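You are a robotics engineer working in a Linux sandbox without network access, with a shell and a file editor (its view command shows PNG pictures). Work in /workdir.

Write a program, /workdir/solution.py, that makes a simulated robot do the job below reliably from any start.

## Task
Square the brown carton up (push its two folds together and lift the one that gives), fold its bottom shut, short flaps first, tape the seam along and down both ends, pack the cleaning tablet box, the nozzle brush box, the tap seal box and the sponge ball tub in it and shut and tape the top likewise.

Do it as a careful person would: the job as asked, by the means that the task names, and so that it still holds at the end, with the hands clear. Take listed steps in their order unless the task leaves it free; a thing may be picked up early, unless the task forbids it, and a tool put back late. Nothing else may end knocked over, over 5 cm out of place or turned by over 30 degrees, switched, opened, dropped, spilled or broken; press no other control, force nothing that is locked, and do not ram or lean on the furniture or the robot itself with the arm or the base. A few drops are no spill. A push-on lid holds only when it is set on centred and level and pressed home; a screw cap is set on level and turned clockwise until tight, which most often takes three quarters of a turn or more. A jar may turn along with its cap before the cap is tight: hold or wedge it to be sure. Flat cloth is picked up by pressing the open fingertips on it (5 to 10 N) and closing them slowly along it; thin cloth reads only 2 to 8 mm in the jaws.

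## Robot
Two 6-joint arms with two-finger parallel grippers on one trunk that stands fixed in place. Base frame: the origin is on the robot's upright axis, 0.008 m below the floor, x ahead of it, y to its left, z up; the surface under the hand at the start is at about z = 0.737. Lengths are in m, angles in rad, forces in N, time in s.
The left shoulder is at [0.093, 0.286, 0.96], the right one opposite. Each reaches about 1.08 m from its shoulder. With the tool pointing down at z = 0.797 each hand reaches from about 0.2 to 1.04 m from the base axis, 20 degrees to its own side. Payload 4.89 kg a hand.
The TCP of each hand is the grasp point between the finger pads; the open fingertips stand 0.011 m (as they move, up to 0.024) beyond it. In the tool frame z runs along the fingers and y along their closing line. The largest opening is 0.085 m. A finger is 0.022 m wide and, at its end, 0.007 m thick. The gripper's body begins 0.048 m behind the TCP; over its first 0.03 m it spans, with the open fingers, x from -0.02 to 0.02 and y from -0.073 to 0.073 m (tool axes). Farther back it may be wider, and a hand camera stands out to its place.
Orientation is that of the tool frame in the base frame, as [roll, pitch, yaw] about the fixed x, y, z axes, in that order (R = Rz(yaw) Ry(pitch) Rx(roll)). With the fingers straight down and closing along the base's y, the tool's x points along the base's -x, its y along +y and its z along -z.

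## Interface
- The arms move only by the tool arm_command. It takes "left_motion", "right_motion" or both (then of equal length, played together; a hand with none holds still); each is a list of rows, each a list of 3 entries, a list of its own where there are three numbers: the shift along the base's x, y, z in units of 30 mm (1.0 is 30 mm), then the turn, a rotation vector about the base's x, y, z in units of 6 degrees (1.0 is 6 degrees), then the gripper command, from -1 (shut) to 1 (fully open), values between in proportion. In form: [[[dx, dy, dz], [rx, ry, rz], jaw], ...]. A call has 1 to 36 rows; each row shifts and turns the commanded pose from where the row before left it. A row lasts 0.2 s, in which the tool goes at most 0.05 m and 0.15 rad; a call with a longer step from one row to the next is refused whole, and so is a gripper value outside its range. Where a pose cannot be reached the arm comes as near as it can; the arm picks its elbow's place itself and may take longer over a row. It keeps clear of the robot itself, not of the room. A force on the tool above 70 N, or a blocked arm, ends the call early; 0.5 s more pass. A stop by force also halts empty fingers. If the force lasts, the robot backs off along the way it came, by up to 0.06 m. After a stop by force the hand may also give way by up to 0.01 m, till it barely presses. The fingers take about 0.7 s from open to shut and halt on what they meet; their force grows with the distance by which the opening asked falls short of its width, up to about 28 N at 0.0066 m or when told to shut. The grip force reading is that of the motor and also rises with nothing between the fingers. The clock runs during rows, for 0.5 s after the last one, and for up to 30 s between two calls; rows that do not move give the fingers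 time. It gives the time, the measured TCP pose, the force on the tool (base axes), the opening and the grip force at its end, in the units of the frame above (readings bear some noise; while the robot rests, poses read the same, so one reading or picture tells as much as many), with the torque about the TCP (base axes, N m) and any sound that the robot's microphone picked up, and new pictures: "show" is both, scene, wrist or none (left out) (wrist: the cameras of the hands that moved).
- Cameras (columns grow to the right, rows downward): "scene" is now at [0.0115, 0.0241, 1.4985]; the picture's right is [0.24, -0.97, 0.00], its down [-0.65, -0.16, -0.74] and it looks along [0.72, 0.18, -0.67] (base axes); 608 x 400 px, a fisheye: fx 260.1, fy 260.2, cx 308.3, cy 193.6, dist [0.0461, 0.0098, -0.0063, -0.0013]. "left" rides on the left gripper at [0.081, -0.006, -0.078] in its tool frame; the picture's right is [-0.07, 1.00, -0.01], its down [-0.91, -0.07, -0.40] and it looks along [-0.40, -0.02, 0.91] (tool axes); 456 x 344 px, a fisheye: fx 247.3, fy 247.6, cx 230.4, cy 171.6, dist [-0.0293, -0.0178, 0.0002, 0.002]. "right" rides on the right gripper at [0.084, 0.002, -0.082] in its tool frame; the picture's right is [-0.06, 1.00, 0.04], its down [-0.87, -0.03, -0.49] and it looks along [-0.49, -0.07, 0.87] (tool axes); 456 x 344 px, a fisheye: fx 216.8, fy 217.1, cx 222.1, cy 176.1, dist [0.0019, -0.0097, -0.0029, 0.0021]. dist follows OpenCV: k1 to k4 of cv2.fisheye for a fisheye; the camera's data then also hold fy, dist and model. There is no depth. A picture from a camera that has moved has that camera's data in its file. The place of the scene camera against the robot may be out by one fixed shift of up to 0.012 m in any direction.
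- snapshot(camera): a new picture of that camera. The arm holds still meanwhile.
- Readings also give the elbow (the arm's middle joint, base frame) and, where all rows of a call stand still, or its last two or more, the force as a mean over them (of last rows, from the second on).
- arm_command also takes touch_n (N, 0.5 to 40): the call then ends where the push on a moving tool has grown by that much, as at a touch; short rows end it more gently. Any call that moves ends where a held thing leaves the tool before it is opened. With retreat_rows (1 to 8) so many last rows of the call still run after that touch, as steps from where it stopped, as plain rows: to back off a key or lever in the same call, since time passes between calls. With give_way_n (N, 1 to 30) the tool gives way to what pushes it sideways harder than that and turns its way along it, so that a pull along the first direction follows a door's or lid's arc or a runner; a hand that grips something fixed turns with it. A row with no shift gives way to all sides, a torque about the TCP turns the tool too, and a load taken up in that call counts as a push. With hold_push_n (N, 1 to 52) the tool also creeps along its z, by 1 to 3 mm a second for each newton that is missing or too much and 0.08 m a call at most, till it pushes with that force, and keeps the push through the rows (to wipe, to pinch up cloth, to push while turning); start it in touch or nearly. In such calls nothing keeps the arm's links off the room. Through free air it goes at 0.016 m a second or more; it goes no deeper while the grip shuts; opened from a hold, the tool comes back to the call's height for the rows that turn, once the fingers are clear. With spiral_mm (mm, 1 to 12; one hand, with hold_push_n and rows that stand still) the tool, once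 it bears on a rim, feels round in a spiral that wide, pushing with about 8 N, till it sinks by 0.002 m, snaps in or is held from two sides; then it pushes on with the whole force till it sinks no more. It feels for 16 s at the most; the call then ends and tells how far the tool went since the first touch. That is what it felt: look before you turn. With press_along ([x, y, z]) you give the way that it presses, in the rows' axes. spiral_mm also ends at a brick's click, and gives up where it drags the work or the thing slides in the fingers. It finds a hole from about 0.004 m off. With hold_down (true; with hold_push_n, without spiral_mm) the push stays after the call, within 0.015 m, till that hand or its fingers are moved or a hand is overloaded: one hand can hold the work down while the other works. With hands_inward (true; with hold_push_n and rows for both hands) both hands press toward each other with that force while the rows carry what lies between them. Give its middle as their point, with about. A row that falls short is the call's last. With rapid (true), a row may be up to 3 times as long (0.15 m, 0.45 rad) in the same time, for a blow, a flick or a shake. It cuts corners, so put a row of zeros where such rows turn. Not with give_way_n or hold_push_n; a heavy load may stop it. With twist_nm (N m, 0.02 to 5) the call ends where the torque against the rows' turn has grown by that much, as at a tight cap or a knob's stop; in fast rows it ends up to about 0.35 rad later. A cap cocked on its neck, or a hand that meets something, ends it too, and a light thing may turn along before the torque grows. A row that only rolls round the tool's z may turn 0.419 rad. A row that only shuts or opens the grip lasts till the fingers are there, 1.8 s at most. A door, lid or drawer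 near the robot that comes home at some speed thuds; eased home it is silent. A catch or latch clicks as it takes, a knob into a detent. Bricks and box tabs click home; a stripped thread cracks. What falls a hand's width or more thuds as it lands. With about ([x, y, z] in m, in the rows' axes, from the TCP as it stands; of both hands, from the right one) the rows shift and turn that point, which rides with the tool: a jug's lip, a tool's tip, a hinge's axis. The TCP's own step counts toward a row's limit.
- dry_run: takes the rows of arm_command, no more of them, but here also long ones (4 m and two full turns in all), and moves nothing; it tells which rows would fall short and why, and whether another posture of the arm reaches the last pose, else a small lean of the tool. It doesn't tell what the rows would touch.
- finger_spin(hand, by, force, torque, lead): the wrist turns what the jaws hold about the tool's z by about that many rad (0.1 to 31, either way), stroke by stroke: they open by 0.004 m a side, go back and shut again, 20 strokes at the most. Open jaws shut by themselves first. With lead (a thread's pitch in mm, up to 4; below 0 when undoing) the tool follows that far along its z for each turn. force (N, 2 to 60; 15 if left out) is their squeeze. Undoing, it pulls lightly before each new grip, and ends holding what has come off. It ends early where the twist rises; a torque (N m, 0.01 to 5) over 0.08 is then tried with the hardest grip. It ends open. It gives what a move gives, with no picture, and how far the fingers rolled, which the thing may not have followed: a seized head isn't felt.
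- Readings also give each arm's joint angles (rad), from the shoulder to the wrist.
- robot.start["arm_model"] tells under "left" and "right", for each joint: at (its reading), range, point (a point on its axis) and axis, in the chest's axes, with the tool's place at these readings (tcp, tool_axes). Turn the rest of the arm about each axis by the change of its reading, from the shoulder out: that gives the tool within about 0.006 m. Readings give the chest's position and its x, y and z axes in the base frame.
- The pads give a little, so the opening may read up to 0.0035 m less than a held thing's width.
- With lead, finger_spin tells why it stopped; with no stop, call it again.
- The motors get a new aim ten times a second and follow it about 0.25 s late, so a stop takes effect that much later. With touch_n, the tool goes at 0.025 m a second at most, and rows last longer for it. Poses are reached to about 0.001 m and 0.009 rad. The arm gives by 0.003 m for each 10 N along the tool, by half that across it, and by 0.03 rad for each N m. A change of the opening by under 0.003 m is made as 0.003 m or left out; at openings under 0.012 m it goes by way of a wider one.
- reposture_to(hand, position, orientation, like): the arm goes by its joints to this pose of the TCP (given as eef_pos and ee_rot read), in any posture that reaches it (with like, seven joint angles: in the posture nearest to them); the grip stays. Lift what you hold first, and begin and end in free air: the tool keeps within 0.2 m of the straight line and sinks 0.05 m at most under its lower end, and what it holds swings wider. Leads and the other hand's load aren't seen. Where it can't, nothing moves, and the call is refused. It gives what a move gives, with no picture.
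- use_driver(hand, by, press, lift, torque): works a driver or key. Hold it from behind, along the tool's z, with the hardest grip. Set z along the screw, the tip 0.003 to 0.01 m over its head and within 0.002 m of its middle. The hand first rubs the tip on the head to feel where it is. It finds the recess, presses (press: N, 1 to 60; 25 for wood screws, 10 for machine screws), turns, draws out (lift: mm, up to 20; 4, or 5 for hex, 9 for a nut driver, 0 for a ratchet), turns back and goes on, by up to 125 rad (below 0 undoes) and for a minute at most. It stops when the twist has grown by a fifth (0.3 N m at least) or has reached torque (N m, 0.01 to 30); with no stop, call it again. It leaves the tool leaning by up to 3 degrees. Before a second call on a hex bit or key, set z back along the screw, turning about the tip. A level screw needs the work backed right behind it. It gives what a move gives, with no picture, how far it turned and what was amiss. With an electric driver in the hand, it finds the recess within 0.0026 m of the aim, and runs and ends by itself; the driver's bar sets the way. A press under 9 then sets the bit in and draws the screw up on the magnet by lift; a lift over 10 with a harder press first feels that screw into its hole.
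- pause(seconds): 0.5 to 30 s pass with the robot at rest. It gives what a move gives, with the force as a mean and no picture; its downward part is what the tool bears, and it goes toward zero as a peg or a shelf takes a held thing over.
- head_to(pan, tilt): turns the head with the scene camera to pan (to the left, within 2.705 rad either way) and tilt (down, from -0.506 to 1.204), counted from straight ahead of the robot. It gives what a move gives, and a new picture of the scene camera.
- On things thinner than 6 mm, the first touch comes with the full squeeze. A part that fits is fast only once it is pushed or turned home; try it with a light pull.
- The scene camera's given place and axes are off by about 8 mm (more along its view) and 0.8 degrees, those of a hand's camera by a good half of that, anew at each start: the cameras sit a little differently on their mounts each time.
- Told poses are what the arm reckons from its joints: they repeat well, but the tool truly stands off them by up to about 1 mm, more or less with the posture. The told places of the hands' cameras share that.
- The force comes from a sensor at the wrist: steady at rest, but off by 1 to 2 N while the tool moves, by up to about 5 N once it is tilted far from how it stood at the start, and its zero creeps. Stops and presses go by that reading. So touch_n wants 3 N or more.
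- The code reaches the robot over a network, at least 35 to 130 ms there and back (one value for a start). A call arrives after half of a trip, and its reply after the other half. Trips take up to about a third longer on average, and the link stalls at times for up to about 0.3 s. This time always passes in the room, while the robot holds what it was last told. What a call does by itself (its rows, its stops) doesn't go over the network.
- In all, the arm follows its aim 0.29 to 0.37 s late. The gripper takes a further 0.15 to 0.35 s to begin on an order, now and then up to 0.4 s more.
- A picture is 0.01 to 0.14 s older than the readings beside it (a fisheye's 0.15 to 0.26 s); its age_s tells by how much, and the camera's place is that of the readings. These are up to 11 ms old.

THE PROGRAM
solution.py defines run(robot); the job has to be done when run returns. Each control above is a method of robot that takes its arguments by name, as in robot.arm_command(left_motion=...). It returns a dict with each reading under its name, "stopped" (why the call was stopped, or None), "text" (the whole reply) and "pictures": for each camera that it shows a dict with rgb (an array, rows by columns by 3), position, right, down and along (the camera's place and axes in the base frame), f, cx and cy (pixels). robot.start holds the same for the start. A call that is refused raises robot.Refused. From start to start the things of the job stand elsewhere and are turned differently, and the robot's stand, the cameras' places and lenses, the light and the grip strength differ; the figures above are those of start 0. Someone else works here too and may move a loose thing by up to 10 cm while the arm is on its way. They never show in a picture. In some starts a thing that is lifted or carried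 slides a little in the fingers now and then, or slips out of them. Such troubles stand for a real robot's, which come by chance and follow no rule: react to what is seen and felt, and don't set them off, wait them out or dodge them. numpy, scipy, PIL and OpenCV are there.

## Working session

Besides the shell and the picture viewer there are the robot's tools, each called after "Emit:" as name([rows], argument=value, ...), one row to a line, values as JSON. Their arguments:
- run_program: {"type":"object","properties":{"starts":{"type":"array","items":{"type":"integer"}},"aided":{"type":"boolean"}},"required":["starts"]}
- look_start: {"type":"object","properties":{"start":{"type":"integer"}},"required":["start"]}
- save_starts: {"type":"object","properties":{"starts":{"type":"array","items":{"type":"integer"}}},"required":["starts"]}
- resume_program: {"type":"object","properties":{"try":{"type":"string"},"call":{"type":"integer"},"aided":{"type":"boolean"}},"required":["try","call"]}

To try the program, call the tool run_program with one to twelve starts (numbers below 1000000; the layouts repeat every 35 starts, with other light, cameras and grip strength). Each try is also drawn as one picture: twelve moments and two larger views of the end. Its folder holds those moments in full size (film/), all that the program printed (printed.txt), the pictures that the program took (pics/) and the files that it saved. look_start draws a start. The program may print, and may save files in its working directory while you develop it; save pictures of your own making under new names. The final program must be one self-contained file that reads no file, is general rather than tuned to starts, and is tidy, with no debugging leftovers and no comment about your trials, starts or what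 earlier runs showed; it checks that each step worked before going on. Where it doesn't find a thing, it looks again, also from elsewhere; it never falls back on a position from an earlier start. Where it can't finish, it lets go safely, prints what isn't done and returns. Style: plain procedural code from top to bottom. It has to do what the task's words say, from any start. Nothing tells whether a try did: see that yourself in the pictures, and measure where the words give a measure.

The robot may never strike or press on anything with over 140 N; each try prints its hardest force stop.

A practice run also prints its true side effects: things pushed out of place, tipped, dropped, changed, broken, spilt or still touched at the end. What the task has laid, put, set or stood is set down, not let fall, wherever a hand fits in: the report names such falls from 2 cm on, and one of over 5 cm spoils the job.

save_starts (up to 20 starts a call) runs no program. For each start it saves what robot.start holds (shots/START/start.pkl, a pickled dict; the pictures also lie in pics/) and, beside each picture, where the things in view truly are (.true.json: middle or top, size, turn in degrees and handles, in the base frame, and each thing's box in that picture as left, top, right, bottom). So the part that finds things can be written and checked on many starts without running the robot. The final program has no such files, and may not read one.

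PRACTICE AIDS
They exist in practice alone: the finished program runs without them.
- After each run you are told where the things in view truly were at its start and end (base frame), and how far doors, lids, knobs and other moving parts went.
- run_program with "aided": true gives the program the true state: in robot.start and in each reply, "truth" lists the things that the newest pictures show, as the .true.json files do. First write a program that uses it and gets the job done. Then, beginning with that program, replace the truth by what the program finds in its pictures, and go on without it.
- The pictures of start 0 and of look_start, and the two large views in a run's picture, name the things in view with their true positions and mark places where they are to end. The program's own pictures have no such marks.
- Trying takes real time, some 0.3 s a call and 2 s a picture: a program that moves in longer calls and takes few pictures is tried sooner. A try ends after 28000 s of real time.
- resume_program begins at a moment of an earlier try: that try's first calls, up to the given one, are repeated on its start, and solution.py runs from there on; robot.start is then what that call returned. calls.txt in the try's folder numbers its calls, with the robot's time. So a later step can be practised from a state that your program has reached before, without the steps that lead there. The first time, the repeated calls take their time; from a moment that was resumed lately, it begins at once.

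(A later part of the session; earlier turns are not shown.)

```bash
cd /workdir && cat src/a_core.py src/b_things.py
```

```text
import math
from contextlib import contextmanager

import cv2
import numpy as np
from scipy.ndimage import distance_transform_edt
from scipy.spatial.transform import Rotation

HANDS = ("left", "right")
SIDE = {"left": -1, "right": 1}
X, Y, Z = np.eye(3)
DOWN = np.diag([1.0, -1, -1, 1])
OPEN = 0.085
FINGERTIPS = np.array([0.011, 0.007])  # Half the width and half the thickness of the shut fingers' end.

# What the program knows as it goes: the robot, its last readings and aims, and the things found.
now = {}
chance = np.random.default_rng(0)


# ---------------------------------------------------------------- geometry

def vec(*values):
    return np.array(values, float)


def unit(v):
    return np.asarray(v, float) / np.linalg.norm(v, axis=-1, keepdims=True)


def shift(*offset):
    """The 4x4 shift by a vector or by x, y and z. Like turn, it gives an array of poses for an array of values."""
    offset = np.stack(np.broadcast_arrays(*offset), -1) if len(offset) == 3 else np.asarray(offset[0], float)
    pose = np.zeros(offset.shape[:-1] + (4, 4)) + np.eye(4)
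    pose[..., :3, 3] = offset
    return pose


def turn(axis, degrees):
    """The 4x4 turn about an axis."""
    x, y, z = unit(axis)
    cross = np.array([[0, -z, y, 0], [z, 0, -x, 0], [-y, x, 0, 0], [0, 0, 0, 0]])
    angle = np.radians(degrees)[..., None, None]
    return np.eye(4) + np.sin(angle) * cross + (1 - np.cos(angle)) * (cross @ cross)


def sin(degrees):
    return np.sin(np.radians(degrees))


def cos(degrees):
    return np.cos(np.radians(degrees))


def frame(point, z_axis, x_hint):
    """The pose at a point with this z axis and with its x axis as near to the hint as may be."""
    z = unit(z_axis)
    x = unit(x_hint - z * np.dot(x_hint, z))
    pose = shift(point)
    pose[:3, :3] = np.column_stack([x, np.cross(z, x), z])
    return pose


def inverse(pose):
    return np.linalg.inv(pose)


def apply(pose, points):
    """Points given in a frame, or in each of an array of frames, as seen from outside it."""
    points = np.asarray(points, float)
    return points @ np.swapaxes(pose[..., :3, :3], -1, -2) + (pose[..., None, :3, 3] if points.ndim > 1 else pose[..., :3, 3])


def heading(direction):
    return math.degrees(math.atan2(direction[1], direction[0]))


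def wrap(degrees, period=360):
    return (degrees + period / 2) % period - period / 2


def step_between(a, b):
    """The shift and the rotation vector, in base axes, from one pose to another."""
    return b[:3, 3] - a[:3, 3], Rotation.from_matrix(b[:3, :3] @ a[:3, :3].T).as_rotvec()


def stepped(pose, offset, rotation):
    moved = shift(pose[:3, 3] + offset)
    moved[:3, :3] = Rotation.from_rotvec(rotation).as_matrix() @ pose[:3, :3]
    return moved


def blend(a, b, share):
    offset, rotation = step_between(a, b)
    return stepped(a, offset * share, rotation * share)


# ---------------------------------------------------------------- arm model
# The right arm is the mirror image of the left one, so both are worked out as a left arm.

ARM_FOOT = vec(0.06, 0.42, 0.9602)
UPPER_ARM, FOREARM, WRIST_ASIDE, WRIST_AHEAD, WRIST_TO_TCP = 0.425, 0.392, 0.134, 0.1, 0.242
JOINT_LOW = vec(-2.967, -1.658, 0.035, -1.152, 0.15, -3.054)
JOINT_HIGH = vec(2.967, 1.955, 2.72, 4.765, 2.65, 3.054)


def mirror_of(hand):
    return vec(1, 1 if hand == "left" else -1, 1)


def solve_joints(hand, poses):
    """Joint angles (elbow up) for an array of tool poses, and how much reach is left at each."""
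    m = mirror_of(hand)
    axes = poses[:, :3, :3] * m[:, None] * m
    centre = poses[:, :3, 3] * m - WRIST_TO_TCP * axes[:, :, 2] - ARM_FOOT
    radius = np.hypot(centre[:, 0], centre[:, 1])
    aside = np.arcsin(np.minimum(WRIST_ASIDE / radius, 1))
    swing = np.arctan2(centre[:, 1], centre[:, 0]) + aside
    c, s = np.cos(swing)[:, None], np.sin(swing)[:, None]
    axes = axes * vec(-1, 1, -1)
    ahead, left, up = c * axes[:, 0] + s * axes[:, 1], c * axes[:, 1] - s * axes[:, 0], axes[:, 2]
    pitch = np.arctan2(ahead[:, 2], up[:, 2])
    out = radius * np.cos(aside) - WRIST_AHEAD * np.cos(pitch)
    high = centre[:, 2] + WRIST_AHEAD * np.sin(pitch)
    span = np.hypot(out, high)
    elbow = np.arccos(np.clip((span ** 2 - UPPER_ARM ** 2 - FOREARM ** 2) / (2 * UPPER_ARM * FOREARM), -1, 1))
    lift = np.arctan2(out, high) - np.arctan2(FOREARM * np.sin(elbow), UPPER_ARM + FOREARM * np.cos(elbow))
    joints = np.column_stack([-swing, lift, elbow, (lift + elbow - pitch + 1.33) % (2 * np.pi) - 1.33,
                              np.arccos(np.clip(left[:, 2], -1, 1)), np.arctan2(left[:, 0], left[:, 1])])
    return joints, np.minimum(UPPER_ARM + FOREARM - span, radius - WRIST_ASIDE - 0.02)


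def arm_skeleton(joints):
    """Directions and joint places of a left arm, for an array of joint angles."""
    q = joints[:, :, None]
    ahead = np.cos(q[:, 0]) * X - np.sin(q[:, 0]) * Y
    inward = np.cross(ahead, Z)
    elbow = ARM_FOOT + UPPER_ARM * (np.sin(q[:, 1]) * ahead + np.cos(q[:, 1]) * Z)
    slope = q[:, 1] + q[:, 2]
    wrist = elbow + FOREARM * (np.sin(slope) * ahead + np.cos(slope) * Z)
    link = np.cos(slope - q[:, 3]) * ahead - np.sin(slope - q[:, 3]) * Z
    tool = np.cos(q[:, 4]) * inward + np.sin(q[:, 4]) * np.cross(link, inward)
    knuckle = wrist + WRIST_ASIDE * inward
    return inward, link, tool, elbow, wrist, knuckle, knuckle + WRIST_AHEAD * link


def tool_poses(hand, joints):
    _, link, tool, _, _, _, centre = arm_skeleton(joints)
    roll = joints[:, 5:]
    x = np.sin(roll) * np.cross(tool, link) - np.cos(roll) * link
    m = mirror_of(hand)
    poses = np.tile(np.eye(4), (len(joints), 1, 1))
    poses[:, :3] = np.stack([x * m, np.cross(tool * m, x * m), tool * m, (centre + WRIST_TO_TCP * tool) * m], -1)
    return poses


def arm_balls(hand, joints):
    """Balls that cover the links, for an array of joint angles: their middles and their radii."""
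    inward, link, tool, elbow, wrist, knuckle, centre = arm_skeleton(joints)
    rods = [(ARM_FOOT + 0.145 * inward, 0.17 * ARM_FOOT + 0.83 * elbow + 0.145 * inward, 0.063, 7),
            (0.05 * ARM_FOOT + 0.95 * elbow + 0.16 * inward, elbow, 0.08, 1),
            (elbow - 0.005 * inward, elbow + 0.09 * inward, 0.06, 3),
            (elbow + 0.007 * inward, 0.1 * elbow + 0.9 * wrist + 0.007 * inward, 0.046, 10),
            (wrist - 0.01 * inward, wrist, 0.063, 1),
            (wrist - 0.028 * inward, knuckle, 0.045, 5),
            (knuckle - 0.02 * link, centre, 0.043, 4),
            (centre - 0.025 * tool, centre + 0.13 * tool, 0.043, 5)]
    middles = [a + (b - a) * share for a, b, _, count in rods for share in np.linspace(0, 1, count)]
    radii = [radius for _, _, radius, count in rods for _ in range(count)]
    return np.stack(middles, 1) * mirror_of(hand), np.array(radii)


def box_distance(points, pose, low, high):
    """Signed distance from points to a box that spans low..high in the given frame."""
    x, y, z = np.moveaxis(np.abs(apply(inverse(pose @ shift((high + low) / 2)), points)) - (high - low) / 2, -1, 0)
    outside = np.sqrt(np.maximum(x, 0) ** 2 + np.maximum(y, 0) ** 2 + np.maximum(z, 0) ** 2)
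    return outside + np.minimum(np.maximum(np.maximum(x, y), z), 0)


# ---------------------------------------------------------------- moving

def begin(robot):
    now.clear()
    now.update({"robot": robot, "reading": robot.start, "aim": {}, "gap": {}, "load": dict.fromkeys(HANDS), "held": None,
                "things": {}, "left out": (), "packed": {}, "mounts": dict.fromkeys(CAMERAS, np.eye(4)), "doubt": 0.03})
    now["shapes"] = {"carton": vec(2, *[0] * 8), "gun": vec(), "leaflet": vec(), **{name: vec(*SIZES[name]) / 2 for name in GOODS}}
    for hand in HANDS:
        now["aim"][hand] = measured(hand)
        now["gap"][hand] = min(opening(hand), OPEN)


def measured(hand):
    pose = shift(now["reading"][hand + "_eef_pos"])
    pose[:3, :3] = Rotation.from_euler("xyz", now["reading"][hand + "_ee_rot"]).as_matrix()
    return pose


def aim(hand):
    return now["aim"][hand].copy()


def force(hand):
    return vec(*now["reading"][hand + "_wrist_force"])


def opening(hand):
    return now["reading"][hand + "_gripper_width"]


def squeeze(hand):
    return now["reading"][hand + "_finger_force"]


def joints_of(hand):
    return np.delete(vec(*now["reading"][hand + "_joint angles"]), 2)


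def fill_in(starts, routes, stride, swing):
    """Splits the routes of one or both hands into equally many small steps."""
    steps = {hand: [] for hand in routes}
    last = dict(starts)
    for index in range(max(len(route) for route in routes.values())):
        goals = {hand: route[min(index, len(route) - 1)] for hand, route in routes.items()}
        legs = {hand: step_between(last[hand], goals[hand]) for hand in routes}
        length = max(max(np.linalg.norm(offset) / stride, np.linalg.norm(rotation) / swing)
                     for offset, rotation in legs.values())
        count = max(1, math.ceil(length - 1e-6))
        for hand, (offset, rotation) in legs.items():
            steps[hand] += [stepped(last[hand], offset * k / count, rotation * k / count) for k in range(1, count + 1)]
        last.update(goals)
    return steps


def play(routes, speed=0.2, spin=0.65, **options):
    """Moves the hands through their poses (speed in m/s, spin in rad/s). Returns whether a touch that was asked for ended it."""
    steps = fill_in(now["aim"], routes, speed * 0.2, spin * 0.2)
    leader = next(iter(steps))
    for first in range(0, len(steps[leader]), 36):
        motions = {}
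        for hand, poses in steps.items():
            rows = motions[hand + "_motion"] = []
            for pose in poses[first:first + 36]:
                offset, rotation = step_between(now["aim"][hand], pose)
                rows.append([(offset / 0.03).tolist(), (np.degrees(rotation) / 6).tolist(),
                             float(2 * now["gap"][hand] / OPEN - 1)])
                now["aim"][hand] = pose
        now["reading"] = now["robot"].arm_command(**motions, **options)
        why = now["reading"]["stopped"] or ("out of reach" if "out of reach" in now["reading"]["text"] else None)
        if why:
            touched = "as much as was asked" in why
            now["aim"].update({hand: measured(hand) for hand in (steps if touched else HANDS)})
            if touched:
                return True
            if "left the tool" not in why or any(now["load"][hand] and f"{hand} hand" in why for hand in HANDS):
                raise RuntimeError(f"a move was cut short: {why}")
            reached = first + np.abs(np.array(steps[leader][first:first + 36]) - aim(leader)).sum((1, 2)).argmin()
            return play({hand: poses[reached:] for hand, poses in steps.items()}, speed, spin, **options)
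    return False


def set_gaps(**gaps):
    """Opens or shuts the jaws to these widths and waits for them."""
    now["gap"].update(gaps)
    play({hand: [aim(hand)] * 3 for hand in gaps})


def feel(hand):
    """The force on the resting hand, as a mean over a moment."""
    now["reading"] = now["robot"].pause(seconds=0.5)
    return force(hand)


def press(hand, direction, newtons, give, free, reach):
    """Edges the hand along a direction till it pushes with that force. Returns how far it went.

    Give is how far hand and work yield for each newton, and free is the force that the hand felt before it touched."""
    gone = 0.0
    for _ in range(8):
        missing = newtons - (free - feel(hand)) @ direction
        if -2 - 0.2 * newtons < missing < 0.2 * newtons:
            return gone
        gone += missing * give
        if abs(gone) > reach:
            break
        play({hand: [shift(missing * give * direction) @ aim(hand)]}, speed=0.03)
    raise RuntimeError(f"the {hand} hand feels nothing where it should press")


# ---------------------------------------------------------------- the things
# Table frame: the origin is the near right corner of its top, x runs to the back and y to the left.
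# Carton frame: the origin is its middle, x runs to the fold that gives, y to the top flaps and z to the back wall.
# Lid frame: the origin is the middle of the standing carton's upper end, x runs along its length and z up.
# Gun frame: the origin is its middle, x runs to the nose and z along the roll's axle.
# A thing's model is an array of blocks, and a block is the 4x4 map of the cube from -1 to 1.

TABLE_DEPTH, TABLE_WIDTH, TABLE_HEIGHT = 0.80, 0.85, 0.731
PARTITION_LOW, PARTITION_HIGH = vec(0.285, -0.135, -0.7), vec(1.2, -0.015, 0.634)

LENGTH, WIDTH, HEIGHT, FLAP, BOARD = 0.22, 0.15, 0.101, 0.0757, 0.0035
HALF = vec(LENGTH / 2 + BOARD, HEIGHT / 2 + FLAP, WIDTH / 2 + BOARD)
SHUT = HEIGHT / 2 + BOARD
BOTTOM, TOP = -1, 1

ROLLER, GUN_HEIGHT = vec(0.1415, -0.0505, 0), 0.029
GUN_BALLS = np.array([(0.036 + 0.028 * cos(a), 0.009 + 0.028 * sin(a), 0, 0.033) for a in range(0, 360, 60)]
                     + [(x, -0.017, 0, 0.018) for x in (-0.14, -0.11, -0.08)]
                     + [(0.135, -0.045, 0, 0.028), (0.1, -0.03, 0, 0.028)])
BOXES = {"gun": np.array([[(-0.018, -0.045, -0.029), (0.09, 0.063, 0.029)], [(0.05, -0.063, -0.029), (0.154, -0.01, 0.029)],
                          [(-0.153, -0.029, -0.029), (0, -0.005, 0.018)]]),
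         "leaflet": np.array([[(0.05 * k, -0.22, 0), (0.2, 0.22, 0.09 * (k + 1))] for k in range(3)])}

SEALS, TABLETS, TUB, BRUSHES = GOODS = "tap seal box", "cleaning tablet box", "sponge ball tub", "nozzle brush box"
SIZES = {SEALS: (0.064, 0.048, 0.026), TABLETS: (0.096, 0.052, 0.032), TUB: (0.049, 0.049, 0.036), BRUSHES: (0.124, 0.036, 0.026)}


def flaps(end, long):
    """Where two opposite flaps are among the carton's folds: the angle between its walls, then how far each flap is shut."""
    return 1 + 4 * (end == TOP) + 2 * long + np.arange(2)


def carton_boards(angles):
    """The four walls and the eight flaps as boxes: their frames, their low corners and their high corners."""
    slant = WIDTH / 2 * vec(cos(angles[0]), 0, sin(angles[0]))
    walls = (shift(np.array([-LENGTH / 2 * X, LENGTH / 2 * X, -slant, slant])) @ turn(Y, vec(-angles[0], 180 - angles[0], 180, 0))
             @ shift(0, 0, BOARD / 2))
    half = np.repeat([(WIDTH, HEIGHT - 2 * BOARD, BOARD), (LENGTH, HEIGHT, BOARD)], 2, 0) / 2
    hinges = [walls @ turn(Z, 90 - 90 * end) @ shift(half * Y) @ turn(X, -angles[flaps(end, False)[0]:][:4]) for end in (BOTTOM, TOP)]
    wide = half * (X + Z) - BOARD * X
    return np.concatenate([walls, *hinges]), np.concatenate([-half, -wide, -wide]), np.concatenate([half, *[wide + FLAP * Y] * 2])


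def blocks(frames, lows, highs):
    lows, highs = np.atleast_2d(lows, highs)
    return frames @ shift((lows + highs) / 2) * np.insert((highs - lows) / 2, 3, 1, 1)[:, None]


def drum(x, y, radius, bottom, top):
    half = radius * vec(0.997, 0.1313, 0)
    return blocks(shift(x, y, 0) @ turn(Z, np.arange(0, 180, 15)), bottom * Z - half, top * Z + half)


def corners(model):
    return apply(model, 2 * np.array(list(np.ndindex(2, 2, 2))) - 1)


def model_of(name, shape):
    """The blocks of a thing in its own frame. Its shape is the carton's folds, or half the size of one of the goods."""
    if name == "carton":
        return blocks(*carton_boards(shape))
    if name == "leaflet":
        return blocks(turn(Y, 29.5), (0, -0.21, 0), (0.002, 0.21, 0.307))
    if name == "gun":
        return np.concatenate([drum(0.036, 0.01, 0.053, -0.023, 0.025), drum(0.036, 0.01, 0.038, 0, 0.026),
                               blocks(np.eye(4), (-0.152, -0.027, -0.014), (-0.0225, -0.007, 0.015))])
    if name == TUB:
        radius, _, top = shape
        return np.concatenate([drum(0, 0, radius, top - 0.008, top), drum(0, 0, 0.79 * radius, 0, top + 0.0008),
                               drum(0, 0, radius - 0.004, -top, top - 0.004)])
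    return blocks(np.eye(4), -shape, shape)


def note(name, pose):
    """Notes where a thing is, and the boxes that it fills."""
    points = corners(model_of(name, now["shapes"][name]))
    now["things"][name] = pose, BOXES.get(name, [(points.min((0, 1)), points.max((0, 1)))])


def folds(which):
    return now["shapes"]["carton"][which]


def with_folds(which, angle):
    angles = now["shapes"]["carton"].copy()
    angles[which] = angle
    return angles


def note_folds(which, angle):
    now["shapes"]["carton"] = with_folds(which, angle)
    note("carton", place_of("carton"))


def place_of(name):
    return now["things"][name][0]


def on_table(x, y, yaw, height=0.0):
    return now["table"] @ shift(x, y, height) @ turn(Z, yaw)


def table_place(name):
    """Where a thing is in the table frame: x, y, yaw and height."""
    pose = inverse(now["table"]) @ place_of(name)
    return pose[0, 3], pose[1, 3], heading(pose[:3, 0]), pose[2, 3]


def lid_frame():
    pose = place_of("carton")
    return frame(pose[:3, 3] + SHUT * Z, Z, pose[:3, 0] * np.sign(pose[:3, 0] @ now["stand"][:3, 0]))


def shut_box(lid, top=0.0):
    return lid, vec(-HALF[0], -HALF[2], -HALF[1] - SHUT), vec(HALF[0], HALF[2], top)


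def lies_near(pose, goal, distance, degrees):
    offset, rotation = step_between(pose, goal)
    return np.linalg.norm(offset) < distance and np.linalg.norm(rotation) < math.radians(degrees)
```

```bash
cd /workdir && cat src/c_plan.py src/c_see.py
```

```text
# ---------------------------------------------------------------- keeping clear

ARM_BALLS, HAND_BALLS = 36, 13
ROOM_WANTED, ROOM_NEEDED = 0.04, 0.01
EITHER = (-1, 1, 1)


def hand_balls(gap):
    """Balls that cover the gripper and its camera, in the tool frame: rows of x, y, z and radius."""
    tip, half = fingertip(gap), gap / 2
    side = [(half + 0.002, tip - 0.009, 0.009), (half + 0.004, tip - 0.026, 0.011), (half + 0.014, tip - 0.05, 0.018),
            (0.05 + 0.1 * gap, -0.065 - 0.2 * gap, 0.016), (0.034 + 0.3 * gap, -0.048 - 0.15 * gap, 0.016)]
    return np.array([(0, sign * y, z, r) for y, z, r in side for sign in (1, -1)]
                    + [(0, 0, -0.088, 0.04), (0.086, 0, -0.09, 0.024), (0.055, 0, -0.105, 0.015)])


def fingertip(gap):
    """How far the fingertips stand beyond the TCP at this opening."""
    return math.sqrt(0.05715 ** 2 - (gap / 2 - 0.0054) ** 2) - 0.0327


def body_balls(hand, poses, joints, gap, load=None):
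    """The balls of arm, hand and load; a load is its pose in the tool frame and its own balls."""
    parts = [(poses, hand_balls(gap))] + ([(poses @ load[0], load[1])] if load else [])
    middles, radii = zip(arm_balls(hand, joints), *[(apply(pose, balls[:, :3]), balls[:, 3]) for pose, balls in parts])
    return np.concatenate(middles, 1), np.concatenate(radii)


def furniture():
    """The fixed things as boxes: frame, low corner, high corner. They are larger while the cameras are in doubt."""
    table, doubt = now["table"], now["doubt"]
    return [(table, vec(0, 0, -0.05), vec(TABLE_DEPTH, TABLE_WIDTH, 0)),
            (table, PARTITION_LOW - doubt, PARTITION_HIGH + doubt),
            (table, vec(-2, TABLE_WIDTH + 0.02 - doubt, -1), vec(2, 2, 2)),
            (np.eye(4), vec(-0.1, -0.55, 0.7), vec(0.165, 0.55, 0.795)),
            (np.eye(4), vec(-0.2, -0.08, 0.7), vec(-0.045, 0.08, 1.58)),
            (np.eye(4), vec(-0.15, -0.09, 1.465), vec(0.04, 0.09, 1.6))]


@contextmanager
def leaving_out(*names):
    """For a while these things, which the hands are to touch, are obstacles to the arms alone."""
    before = now["left out"]
    now["left out"] = before + names
    try:
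        yield
    finally:
        now["left out"] = before


def other(hand):
    return HANDS[hand == "left"]


def hand_on(side):
    return HANDS[int(side > 0)]


def standing_balls(hand):
    middles, radii = body_balls(hand, measured(hand)[None], joints_of(hand)[None], now["gap"][hand], now["load"][hand])
    return middles[0], radii


def loose_things(left_out=False):
    return [(pose, *box) for name, (pose, boxes) in now["things"].items() if (name in now["left out"]) == left_out for box in boxes]


def ball_distance(first, second):
    """For each posture, the distance of each ball of one set to the nearest of another."""
    (a, a_radii), (b, b_radii) = first, second
    squares = (a ** 2).sum(-1)[..., None] + (b ** 2).sum(-1)[..., None, :] - 2 * a @ np.swapaxes(b, -1, -2)
    return (np.sqrt(np.abs(squares)) - b_radii).min(-1) - a_radii


def room_around(hand, balls, boxes):
    """For each posture, the distance of each ball to the boxes and to its own arm."""
    middles, radii = balls
    foot = np.broadcast_to((ARM_FOOT - np.outer([0, 0.1], Z)) * mirror_of(hand), (len(middles), 2, 3))
    trunk = np.concatenate([foot, middles[:, :20]], 1), np.r_[0.082, 0.082, np.maximum(radii[:20], 0.055)]
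    room = np.min([box_distance(middles, *box) for box in boxes], 0) - radii
    room[:, 35:] = np.minimum(room[:, 35:], ball_distance((middles[:, 35:], radii[35:]), trunk))
    return room


def clearance(hand, joints, boxes, neighbour):
    balls = body_balls(hand, tool_poses(hand, joints), joints, now["gap"][hand], now["load"][hand])
    return np.minimum(room_around(hand, balls, boxes), ball_distance(balls, neighbour))


def rate(routes, gaps, loads=None, work=()):
    """The room to spare (m) at each moment of many candidate motions; routes hold the poses by candidate and moment.

    A hand may come closer to the things on the table than its arm, and its fingertips may touch table and work."""
    spare, balls = {}, {}
    shape = np.broadcast_shapes(*[route.shape[:-2] for route in routes.values()])

    def listed(pose, *rest):
        return np.broadcast_to(pose, shape + (4, 4)).reshape(-1, 4, 4), *rest

    work = [listed(*box) for box in work]
    loads = {hand: listed(*load) for hand, load in (loads or {}).items()}
    for hand, route in routes.items():
        poses, = listed(route)
        joints, reach = solve_joints(hand, poses)
        middles, radii = balls[hand] = body_balls(hand, poses, joints, gaps[hand], loads.get(hand))
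        of_arm = np.arange(len(radii)) < ARM_BALLS
        blunt = (radii > 0.012) & (np.arange(len(radii)) < ARM_BALLS + HAND_BALLS)
        to_things = np.min([box_distance(middles, *box) for box in loose_things()], 0) - radii
        for box in loose_things(left_out=True):
            to_things[:, :27] = np.minimum(to_things[:, :27], box_distance(middles[:, :27], *box) - radii[:27])
        to_work = np.min([box_distance(middles, *box) for box in [furniture()[0], *work]], 0) - radii
        spare[hand, "room"] = room_around(hand, balls[hand], furniture()[1:]).min(1)
        spare[hand, "shoulder"] = ball_distance(balls[hand], (ARM_FOOT[None] * mirror_of(other(hand)), 0.17)).min(1)
        spare[hand, "things"] = ROOM_NEEDED + np.where(of_arm, to_things - 0.005, 2.5 * to_things).min(1)
        spare[hand, "work"] = ROOM_NEEDED + np.where(of_arm, 1.5 * to_work, 3 * to_work + 0.009)[:, blunt].min(1)
        spare[hand, "reach"] = ROOM_NEEDED + 1.5 * reach
        spare[hand, "joints"] = ROOM_NEEDED + 0.25 * np.minimum(joints - JOINT_LOW, JOINT_HIGH - joints).min(1)
        leaps = np.abs(np.diff(joints.reshape(shape + (6,)), axis=1, prepend=joints[::shape[1], None])).max(-1)
        spare[hand, "leaps"] = 0.2 * (2 - leaps.ravel())
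    if len(balls) == 2:
        spare["both", "arms"] = ball_distance(*balls.values()).min(1) + 0.005
    now["spare"] = now.get("spare", [])[-5:] + [spare]
    return np.min(list(spare.values()), 0).reshape(shape)


def rate_either(side, route, gap):
    """Rates a motion of one hand, the left or the right one by the sign of side."""
    return np.where(side < 0, *[rate({hand: route}, {hand: gap}) for hand in HANDS])


def search(rating, **ranges):
    """The settings that leave most room, and that room. Each is (least, best liked, most), or EITHER for a sign.

    The rating takes each setting as a column of candidates."""
    low, liked, high = np.array(list(ranges.values()), float).T
    signs = np.array([span is EITHER for span in ranges.values()])

    def judge(tries):
        tries = np.where(signs, np.where(tries < 0, -1, 1), np.clip(tries, low, high))
        spare = np.vstack([rating(**dict(zip(ranges, batch.T[..., None]))) for batch in np.array_split(tries, 1 + len(tries) // 100)])
        short = np.maximum(ROOM_WANTED - spare, 0)
        return tries, short.max(1) + short.mean(1) + 0.003 * (((tries - liked) / (high - low)) ** 2).sum(1), spare.min(1)

    def evolve(count):
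        tries, costs, spare = judge(np.vstack([liked, chance.uniform(low, high, (count, len(low)))]))
        for _ in range(5 + len(low)):
            best = costs.argsort()[:20]
            tries, costs, spare = tries[best], costs[best], spare[best]
            parent, a, b = chance.integers(0, [[10], [20], [20]], (3, 80))
            mixed = tries[parent] + 0.55 * (tries[a] - tries[b]) + chance.normal(0, 0.03, (80, len(low))) * (high - low)
            new = judge(np.where(chance.random(mixed.shape) < 0.06, chance.uniform(low, high, mixed.shape), mixed))
            tries, costs, spare = (np.concatenate(pair) for pair in zip((tries, costs, spare), new))
        return costs.min(), dict(zip(ranges, tries[costs.argmin()])), spare[costs.argmin()]

    found = evolve(70 * len(low))
    for effort in (150, 300):
        if found[2] < 0.025:
            found = min(found, evolve(effort * len(low)), key=lambda result: result[0])
    return found[1:]


def choose(what, rating, **ranges):
    chosen, spare = search(rating, **ranges)
    if spare < ROOM_NEEDED:
        raise RuntimeError(f"there is no room to {what}")
    return chosen


def joint_line(a, b):
    count = math.ceil(np.abs((b - a) * vec(1, 1, 0.7, 0.45, 0.45, 0.3)).max() / 0.035)
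    return np.linspace(a, b, count + 2)


def find_way(hand, start, goal, boxes, margin, attempts):
    """A chain of postures from start to goal that keeps the margin (two random trees, then short cuts), or None."""
    neighbour = standing_balls(other(hand))
    ends = np.array([start, goal])
    room = clearance(hand, ends, boxes, neighbour) - 0.003
    spare = np.where(np.arange(room.shape[1]) < ARM_BALLS, room[:, :ARM_BALLS].min(1)[:, None], room.min(1)[:, None])
    if spare[1, 0] < 0:
        return None

    def free(a, b):
        line = joint_line(a, b)
        needed = (spare + 0.06 * np.abs(line[:, None] - ends).max(-1, keepdims=True)).min(1)
        slopes = np.cumsum(line[:, 1:4] * vec(1, 1, -1), 1) + vec(0, 0, np.pi / 2)
        return ((np.sin(slopes) @ vec(UPPER_ARM, FOREARM, WRIST_AHEAD) > 0.07).all()
                and (clearance(hand, line, boxes, neighbour) > np.minimum(needed, margin)).all())

    if free(start, goal):
        return [start, goal]
    low, high = JOINT_LOW + 0.1, JOINT_HIGH - 0.1
    low[2] = 0.4
    trees = [[[start]], [[goal]]]
    for attempt in range(attempts):
        spread = 0.6 + attempt % 1200 / 600
        target = chance.uniform(np.maximum(ends.min(0) - spread, low), np.minimum(ends.max(0) + spread, high))
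        grown, waiting = trees[attempt % 2], trees[1 - attempt % 2]
        branch = min(grown, key=lambda chain: np.linalg.norm(chain[-1] - target))
        target = branch[-1] + (target - branch[-1]) * min(1, chance.uniform(0.3, 1) / np.linalg.norm(target - branch[-1]))
        if not free(branch[-1], target):
            continue
        grown.append(branch + [target])
        partner = min(waiting, key=lambda chain: np.linalg.norm(chain[-1] - target))
        if free(target, partner[-1]):
            chain = (grown[-1] + partner[::-1])[::1 - 2 * (attempt % 2)]
            for _ in range(25):
                chain = [p for a, b in zip(chain, chain[1:]) for p in (a, (a + b) / 2)] + [goal] if len(chain) < 6 else chain
                first, last = sorted(chance.choice(len(chain), 2, replace=False))
                if free(chain[first], chain[last]):
                    chain = chain[:first + 1] + chain[last:]
            return chain
    return None


def travel(hand, pose, speed=0.24, spin=0.7):
    """Takes the hand to a pose through free air, round everything that is known."""
    start = joints_of(hand)
    goal, reach = solve_joints(hand, pose[None])
    if reach[0] < 0 or (goal < JOINT_LOW).any() or (goal > JOINT_HIGH).any():
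        raise RuntimeError(f"the {hand} hand cannot reach where it has to go")
    boxes = furniture() + loose_things()
    chain = find_way(hand, start, goal[0], boxes, 0.035, 1200) or find_way(hand, start, goal[0], boxes, 0.018, 6000)
    if chain is None:
        raise RuntimeError(f"the {hand} hand has no free way to where it has to go")
    postures = np.vstack([joint_line(a, b)[1:] for a, b in zip(chain, chain[1:])])
    play({hand: tool_poses(hand, postures)}, speed, spin)


def make_way(hand, poses):
    """Takes a hand that is not needed away from the table's middle and from these poses of the other hand."""
    def pose(azimuth, radius, height):
        return (shift(ARM_FOOT * mirror_of(hand)) @ turn(Z, SIDE[hand] * azimuth) @ shift(radius, 0, height)
                @ frame((0, 0, 0), -Z, SIDE[hand] * Y))

    def rating(parked):
        bench = (now["table"], vec(-0.1, 0.2, 0), vec(0.4, 0.65, 0.5))
        balls = body_balls(hand, parked[:, 0], solve_joints(hand, parked[:, 0])[0], now["gap"][hand])
        apart = ball_distance(balls, (middles.reshape(-1, 3), np.tile(radii, len(poses)))).min(1, keepdims=True)
        return np.hstack([0.005 + 0.35 * apart, rate({hand: parked}, now["gap"], work=[bench])])

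    poses = np.array(poses)
    middles, radii = body_balls(other(hand), poses, solve_joints(other(hand), poses)[0], OPEN)
    if rating(aim(hand)[None, None]).min() < 0.03:
        travel(hand, pose(**choose("make way", lambda **settings: rating(pose(**settings)),
                                   azimuth=(-70, -10, 75), radius=(0.3, 0.36, 0.5), height=(0.05, 0.2, 0.42))))


def travel_both(goals):
    """Takes both hands to their poses, first the one whose goal the other arm is farther from."""
    def room(hand):
        joints, _ = solve_joints(hand, goals[hand][None])
        return ball_distance(body_balls(hand, goals[hand][None], joints, now["gap"][hand]), standing_balls(other(hand))).min()

    first = max(HANDS, key=room)
    if room(first) < 0.025:
        make_way(other(first), [goals[first]])
    travel(first, goals[first])
    travel(other(first), goals[other(first)])


# ---------------------------------------------------------------- cameras

CAMERAS = ("scene", *HANDS)


def prepared(camera, picture):
    """A picture with its camera's pose as told, its colours as logarithms and the balls of the arms as they stand."""
    balls = [body_balls(hand, measured(hand)[None], joints_of(hand)[None], opening(hand)) for hand in HANDS]
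    return dict(picture, camera=camera, told=frame(picture["position"], picture["along"], vec(*picture["right"])),
                tones=np.log(cv2.GaussianBlur(picture["rgb"] + np.float32(12), (0, 0), 0.7)),
                balls=(np.vstack([middles[0] for middles, _ in balls]), np.hstack([radii for _, radii in balls])))


def take_pictures(*cameras):
    now["reading"] = now["robot"].pause(seconds=0.5)
    return [prepared(camera, now["robot"].snapshot(camera=camera)["pictures"][camera]) for camera in cameras]


def into_camera(picture):
    return inverse(picture["told"] @ now["mounts"][picture["camera"]])


def project(picture, points):
    """The pixels of points given in the camera's frame, and which of them lie in the picture."""
    radius = np.hypot(points[..., 0], points[..., 1]) + 1e-12
    angle = np.arctan2(radius, points[..., 2])
    bent = angle * np.polyval([*picture["dist"][::-1], 1], np.minimum(angle, 1.3) ** 2)
    pixels = points[..., :2] * (bent / radius)[..., None] * (picture["f"], picture["fy"]) + (picture["cx"], picture["cy"])
    size = vec(*picture["rgb"].shape[1::-1])
    return pixels.astype(np.float32), ((pixels > 1) & (pixels < size - 2)).all(-1) & (bent * picture["f"] < 0.485 * size[0])


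def sample(picture, image, points):
    """What an image made from the picture shows at a 2D array of points in the camera's frame, and which of them it shows."""
    pixels, inside = project(picture, points)
    return cv2.remap(image, pixels, None, cv2.INTER_LINEAR, borderMode=cv2.BORDER_REPLICATE), inside


def in_sight(picture, points):
    """Which points, given in the camera's frame, lie in the picture and not behind an arm."""
    middles, radii = apply(into_camera(picture), picture["balls"][0]), picture["balls"][1] + 0.004
    distance, along = np.linalg.norm(middles, axis=1), unit(points) @ middles.T
    hidden = (distance ** 2 - along ** 2 < radii ** 2) & (along > 0.05) & (along - radii < np.linalg.norm(points, axis=-1)[..., None])
    return project(picture, points)[1] & ~hidden.any(-1)


# ---------------------------------------------------------------- fitting models to the edges in pictures

EDGE_AXIS, _, _, EDGE_RANK = np.array(list(np.ndindex(3, 2, 2, 24))).T
EDGE_POINTS = 2 * np.array([np.roll([(0.5 + 0.618 * rank) % 1, a, b], axis) for axis, a, b, rank in np.ndindex(3, 2, 2, 24)]) - 1
SCAN = 60  # So many pixels to each side of a model's edge are searched.


def cast(model, rays):
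    """For rays from the origin: the block that each meets first, how far away that is, and the normal there."""
    back, each = inverse(model), np.arange(len(rays))
    pace = back[:, :3, :3] @ rays.T + 1e-12
    enter = (-np.sign(pace) - back[:, :3, 3:]) / pace
    first = enter.max(1)
    depth = np.where((first > 0) & (first < (enter + 2 / np.abs(pace)).min(1)), first, 9)
    which = depth.argmin(0)
    return np.where(depth.min(0) < 9, which, -1), depth.min(0), unit(back[which, enter[which, :, each].argmax(1), :3])


def outline(model, scenery, spacing):
    """The points on a model's edges that look like edges from the origin, and that the scenery does not hide.

    For each: its block, its place on the cube, the direction across the edge, and on which side (1, -1 or 0) the table shows,
    which is the scenery's first block."""
    owner, k = np.nonzero(spacing * (EDGE_RANK + 0.5) < 2 * np.linalg.norm(model[:, :3, :3], axis=1)[:, EDGE_AXIS])
    spots = np.insert(EDGE_POINTS[k], 3, 1, 1)[..., None]
    points = (model[owner] @ spots)[:, :3, 0]
    across = unit(np.cross(points, model[owner, :3, EDGE_AXIS[k]]))
    rays = [unit(points + side * 0.0002 * across) for side in (1, -1)]
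    which, depth, normal = zip(*[cast(np.concatenate([model, scenery]), side) for side in rays])
    step = ((rays[0] * depth[0][:, None] - rays[1] * depth[1][:, None]) * normal[0]).sum(1)
    seen = (((np.abs(step) > 0.0007) | (np.abs((normal[0] * normal[1]).sum(1)) < 0.9))
            & (np.abs(np.minimum(*depth) - np.linalg.norm(points, axis=1)) < 0.003))
    return owner[seen], spots[seen], across[seen], (1 * (which[0] == len(model)) - (which[1] == len(model)))[seen]


def edge_clues(picture, models, scenery):
    """Scans the picture across the edges of the first model. The others are that model with each of its values nudged.

    For each point: how far the nudges move it, the size of a pixel, its weight, and for each pixel of its scan
    the place and the clearness (0 to 1) of the nearest edge."""
    owner, spots, across, table_side = outline(models[0], into_camera(picture) @ scenery, 0.008)
    points = (models[:, owner] @ spots)[..., :3, 0]
    seen = in_sight(picture, points[0])
    if not seen.any():
        return None
    (points, *nudged), across, table_side = points[:, seen], across[seen], table_side[seen]
    pixel = np.linalg.norm(points, axis=1, keepdims=True) / picture["f"]
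    line = points[:, None] + np.arange(-SCAN - 2, SCAN + 3)[:, None] * (pixel * across)[:, None]
    aside = (pixel * np.cross(unit(points), across))[:, None]
    tones, inside = zip(*[sample(picture, picture["tones"], line + k * aside) for k in (-2, 0, 2)])
    change = np.gradient(np.mean(tones, 0), axis=1)
    slope = np.linalg.norm(change, axis=-1)
    before, middle, after = slope[:, 1:-3], slope[:, 2:-2], slope[:, 3:-1]
    likely = np.all(inside, 0) & ((table_side[:, None, None] * change).max(-1) >= 0) & (slope > 0.03)
    peaks = likely[:, 2:-2] & (middle > before) & (middle >= after)
    places = np.arange(-SCAN, SCAN + 1) + (after - before) / np.where(peaks, 4 * middle - 2 * (before + after), 1)
    nearest = tuple(distance_transform_edt(~peaks, sampling=(1000, 1), return_distances=False, return_indices=True))
    clearness = (middle ** 2 / (middle ** 2 + 0.06 ** 2))[nearest] * peaks.any(1, keepdims=True)
    return ((nudged - points) * across).sum(-1).T / pixel, pixel[:, 0], 0.4 + 0.6 * np.abs(table_side), places[nearest], clearness


def fit(pictures, as_seen, spreads, scenery):
    """Finds the values, each about its spread from zero at the most, for which a model's edges lie on those in the pictures.

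    as_seen gives the model in the frame of a picture's camera.
    Returns the values and, for each, the share of the edges it depends on that the pictures bear out."""
    count = len(spreads)
    values, nudges = np.zeros(count), 0.01 * np.eye(count + 1, count, -1)
    for scatter, share in ((2, 1), (2, 1), (2, 0.35), (1, 0.35), (0.1, 1)):
        clues = [edge_clues(picture, np.array([as_seen(v * spreads, picture) for v in values + nudges]), scenery) for picture in pictures]
        if not any(clues):
            return values * spreads, np.zeros(count)
        moves, pixel, weight, places, clearness = map(np.concatenate, zip(*filter(None, clues)))
        slopes, trust = 100 * moves, 0.2 * weight / (0.4 + (0.0007 / pixel) ** 2)
        tries = np.clip(150000 // len(pixel), 60, 500), count
        steps = chance.normal(0, np.linspace([0], [scatter], tries[0]), tries) * (chance.random(tries) < share)
        for slack in (0.006, 0.004, 0.003, 0.002, 0.0015, 0.001, 0.001):
            offsets = steps @ slopes.T
            at = np.arange(len(pixel)), np.clip(np.rint(offsets), -SCAN, SCAN).astype(int) + SCAN
            misses = places[at] - offsets
            agreement = clearness[at] * np.exp(-0.5 * misses ** 2 / (1 + (slack / pixel) ** 2))
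            pull = (agreement * trust * misses) @ slopes - steps - values
            steps += np.linalg.solve(((agreement * trust)[:, None] * slopes.T) @ slopes + np.eye(count), pull[..., None])[..., 0]
        best = (agreement @ weight - ((steps + values) ** 2).sum(1)).argmax()
        values = values + steps[best]
    bearing = np.abs(slopes) * pixel[:, None]
    bearing *= weight[:, None] / (bearing.max(0) + 1e-9)
    return values * spreads, agreement[best] @ bearing / (bearing.sum(0) + 1)
```

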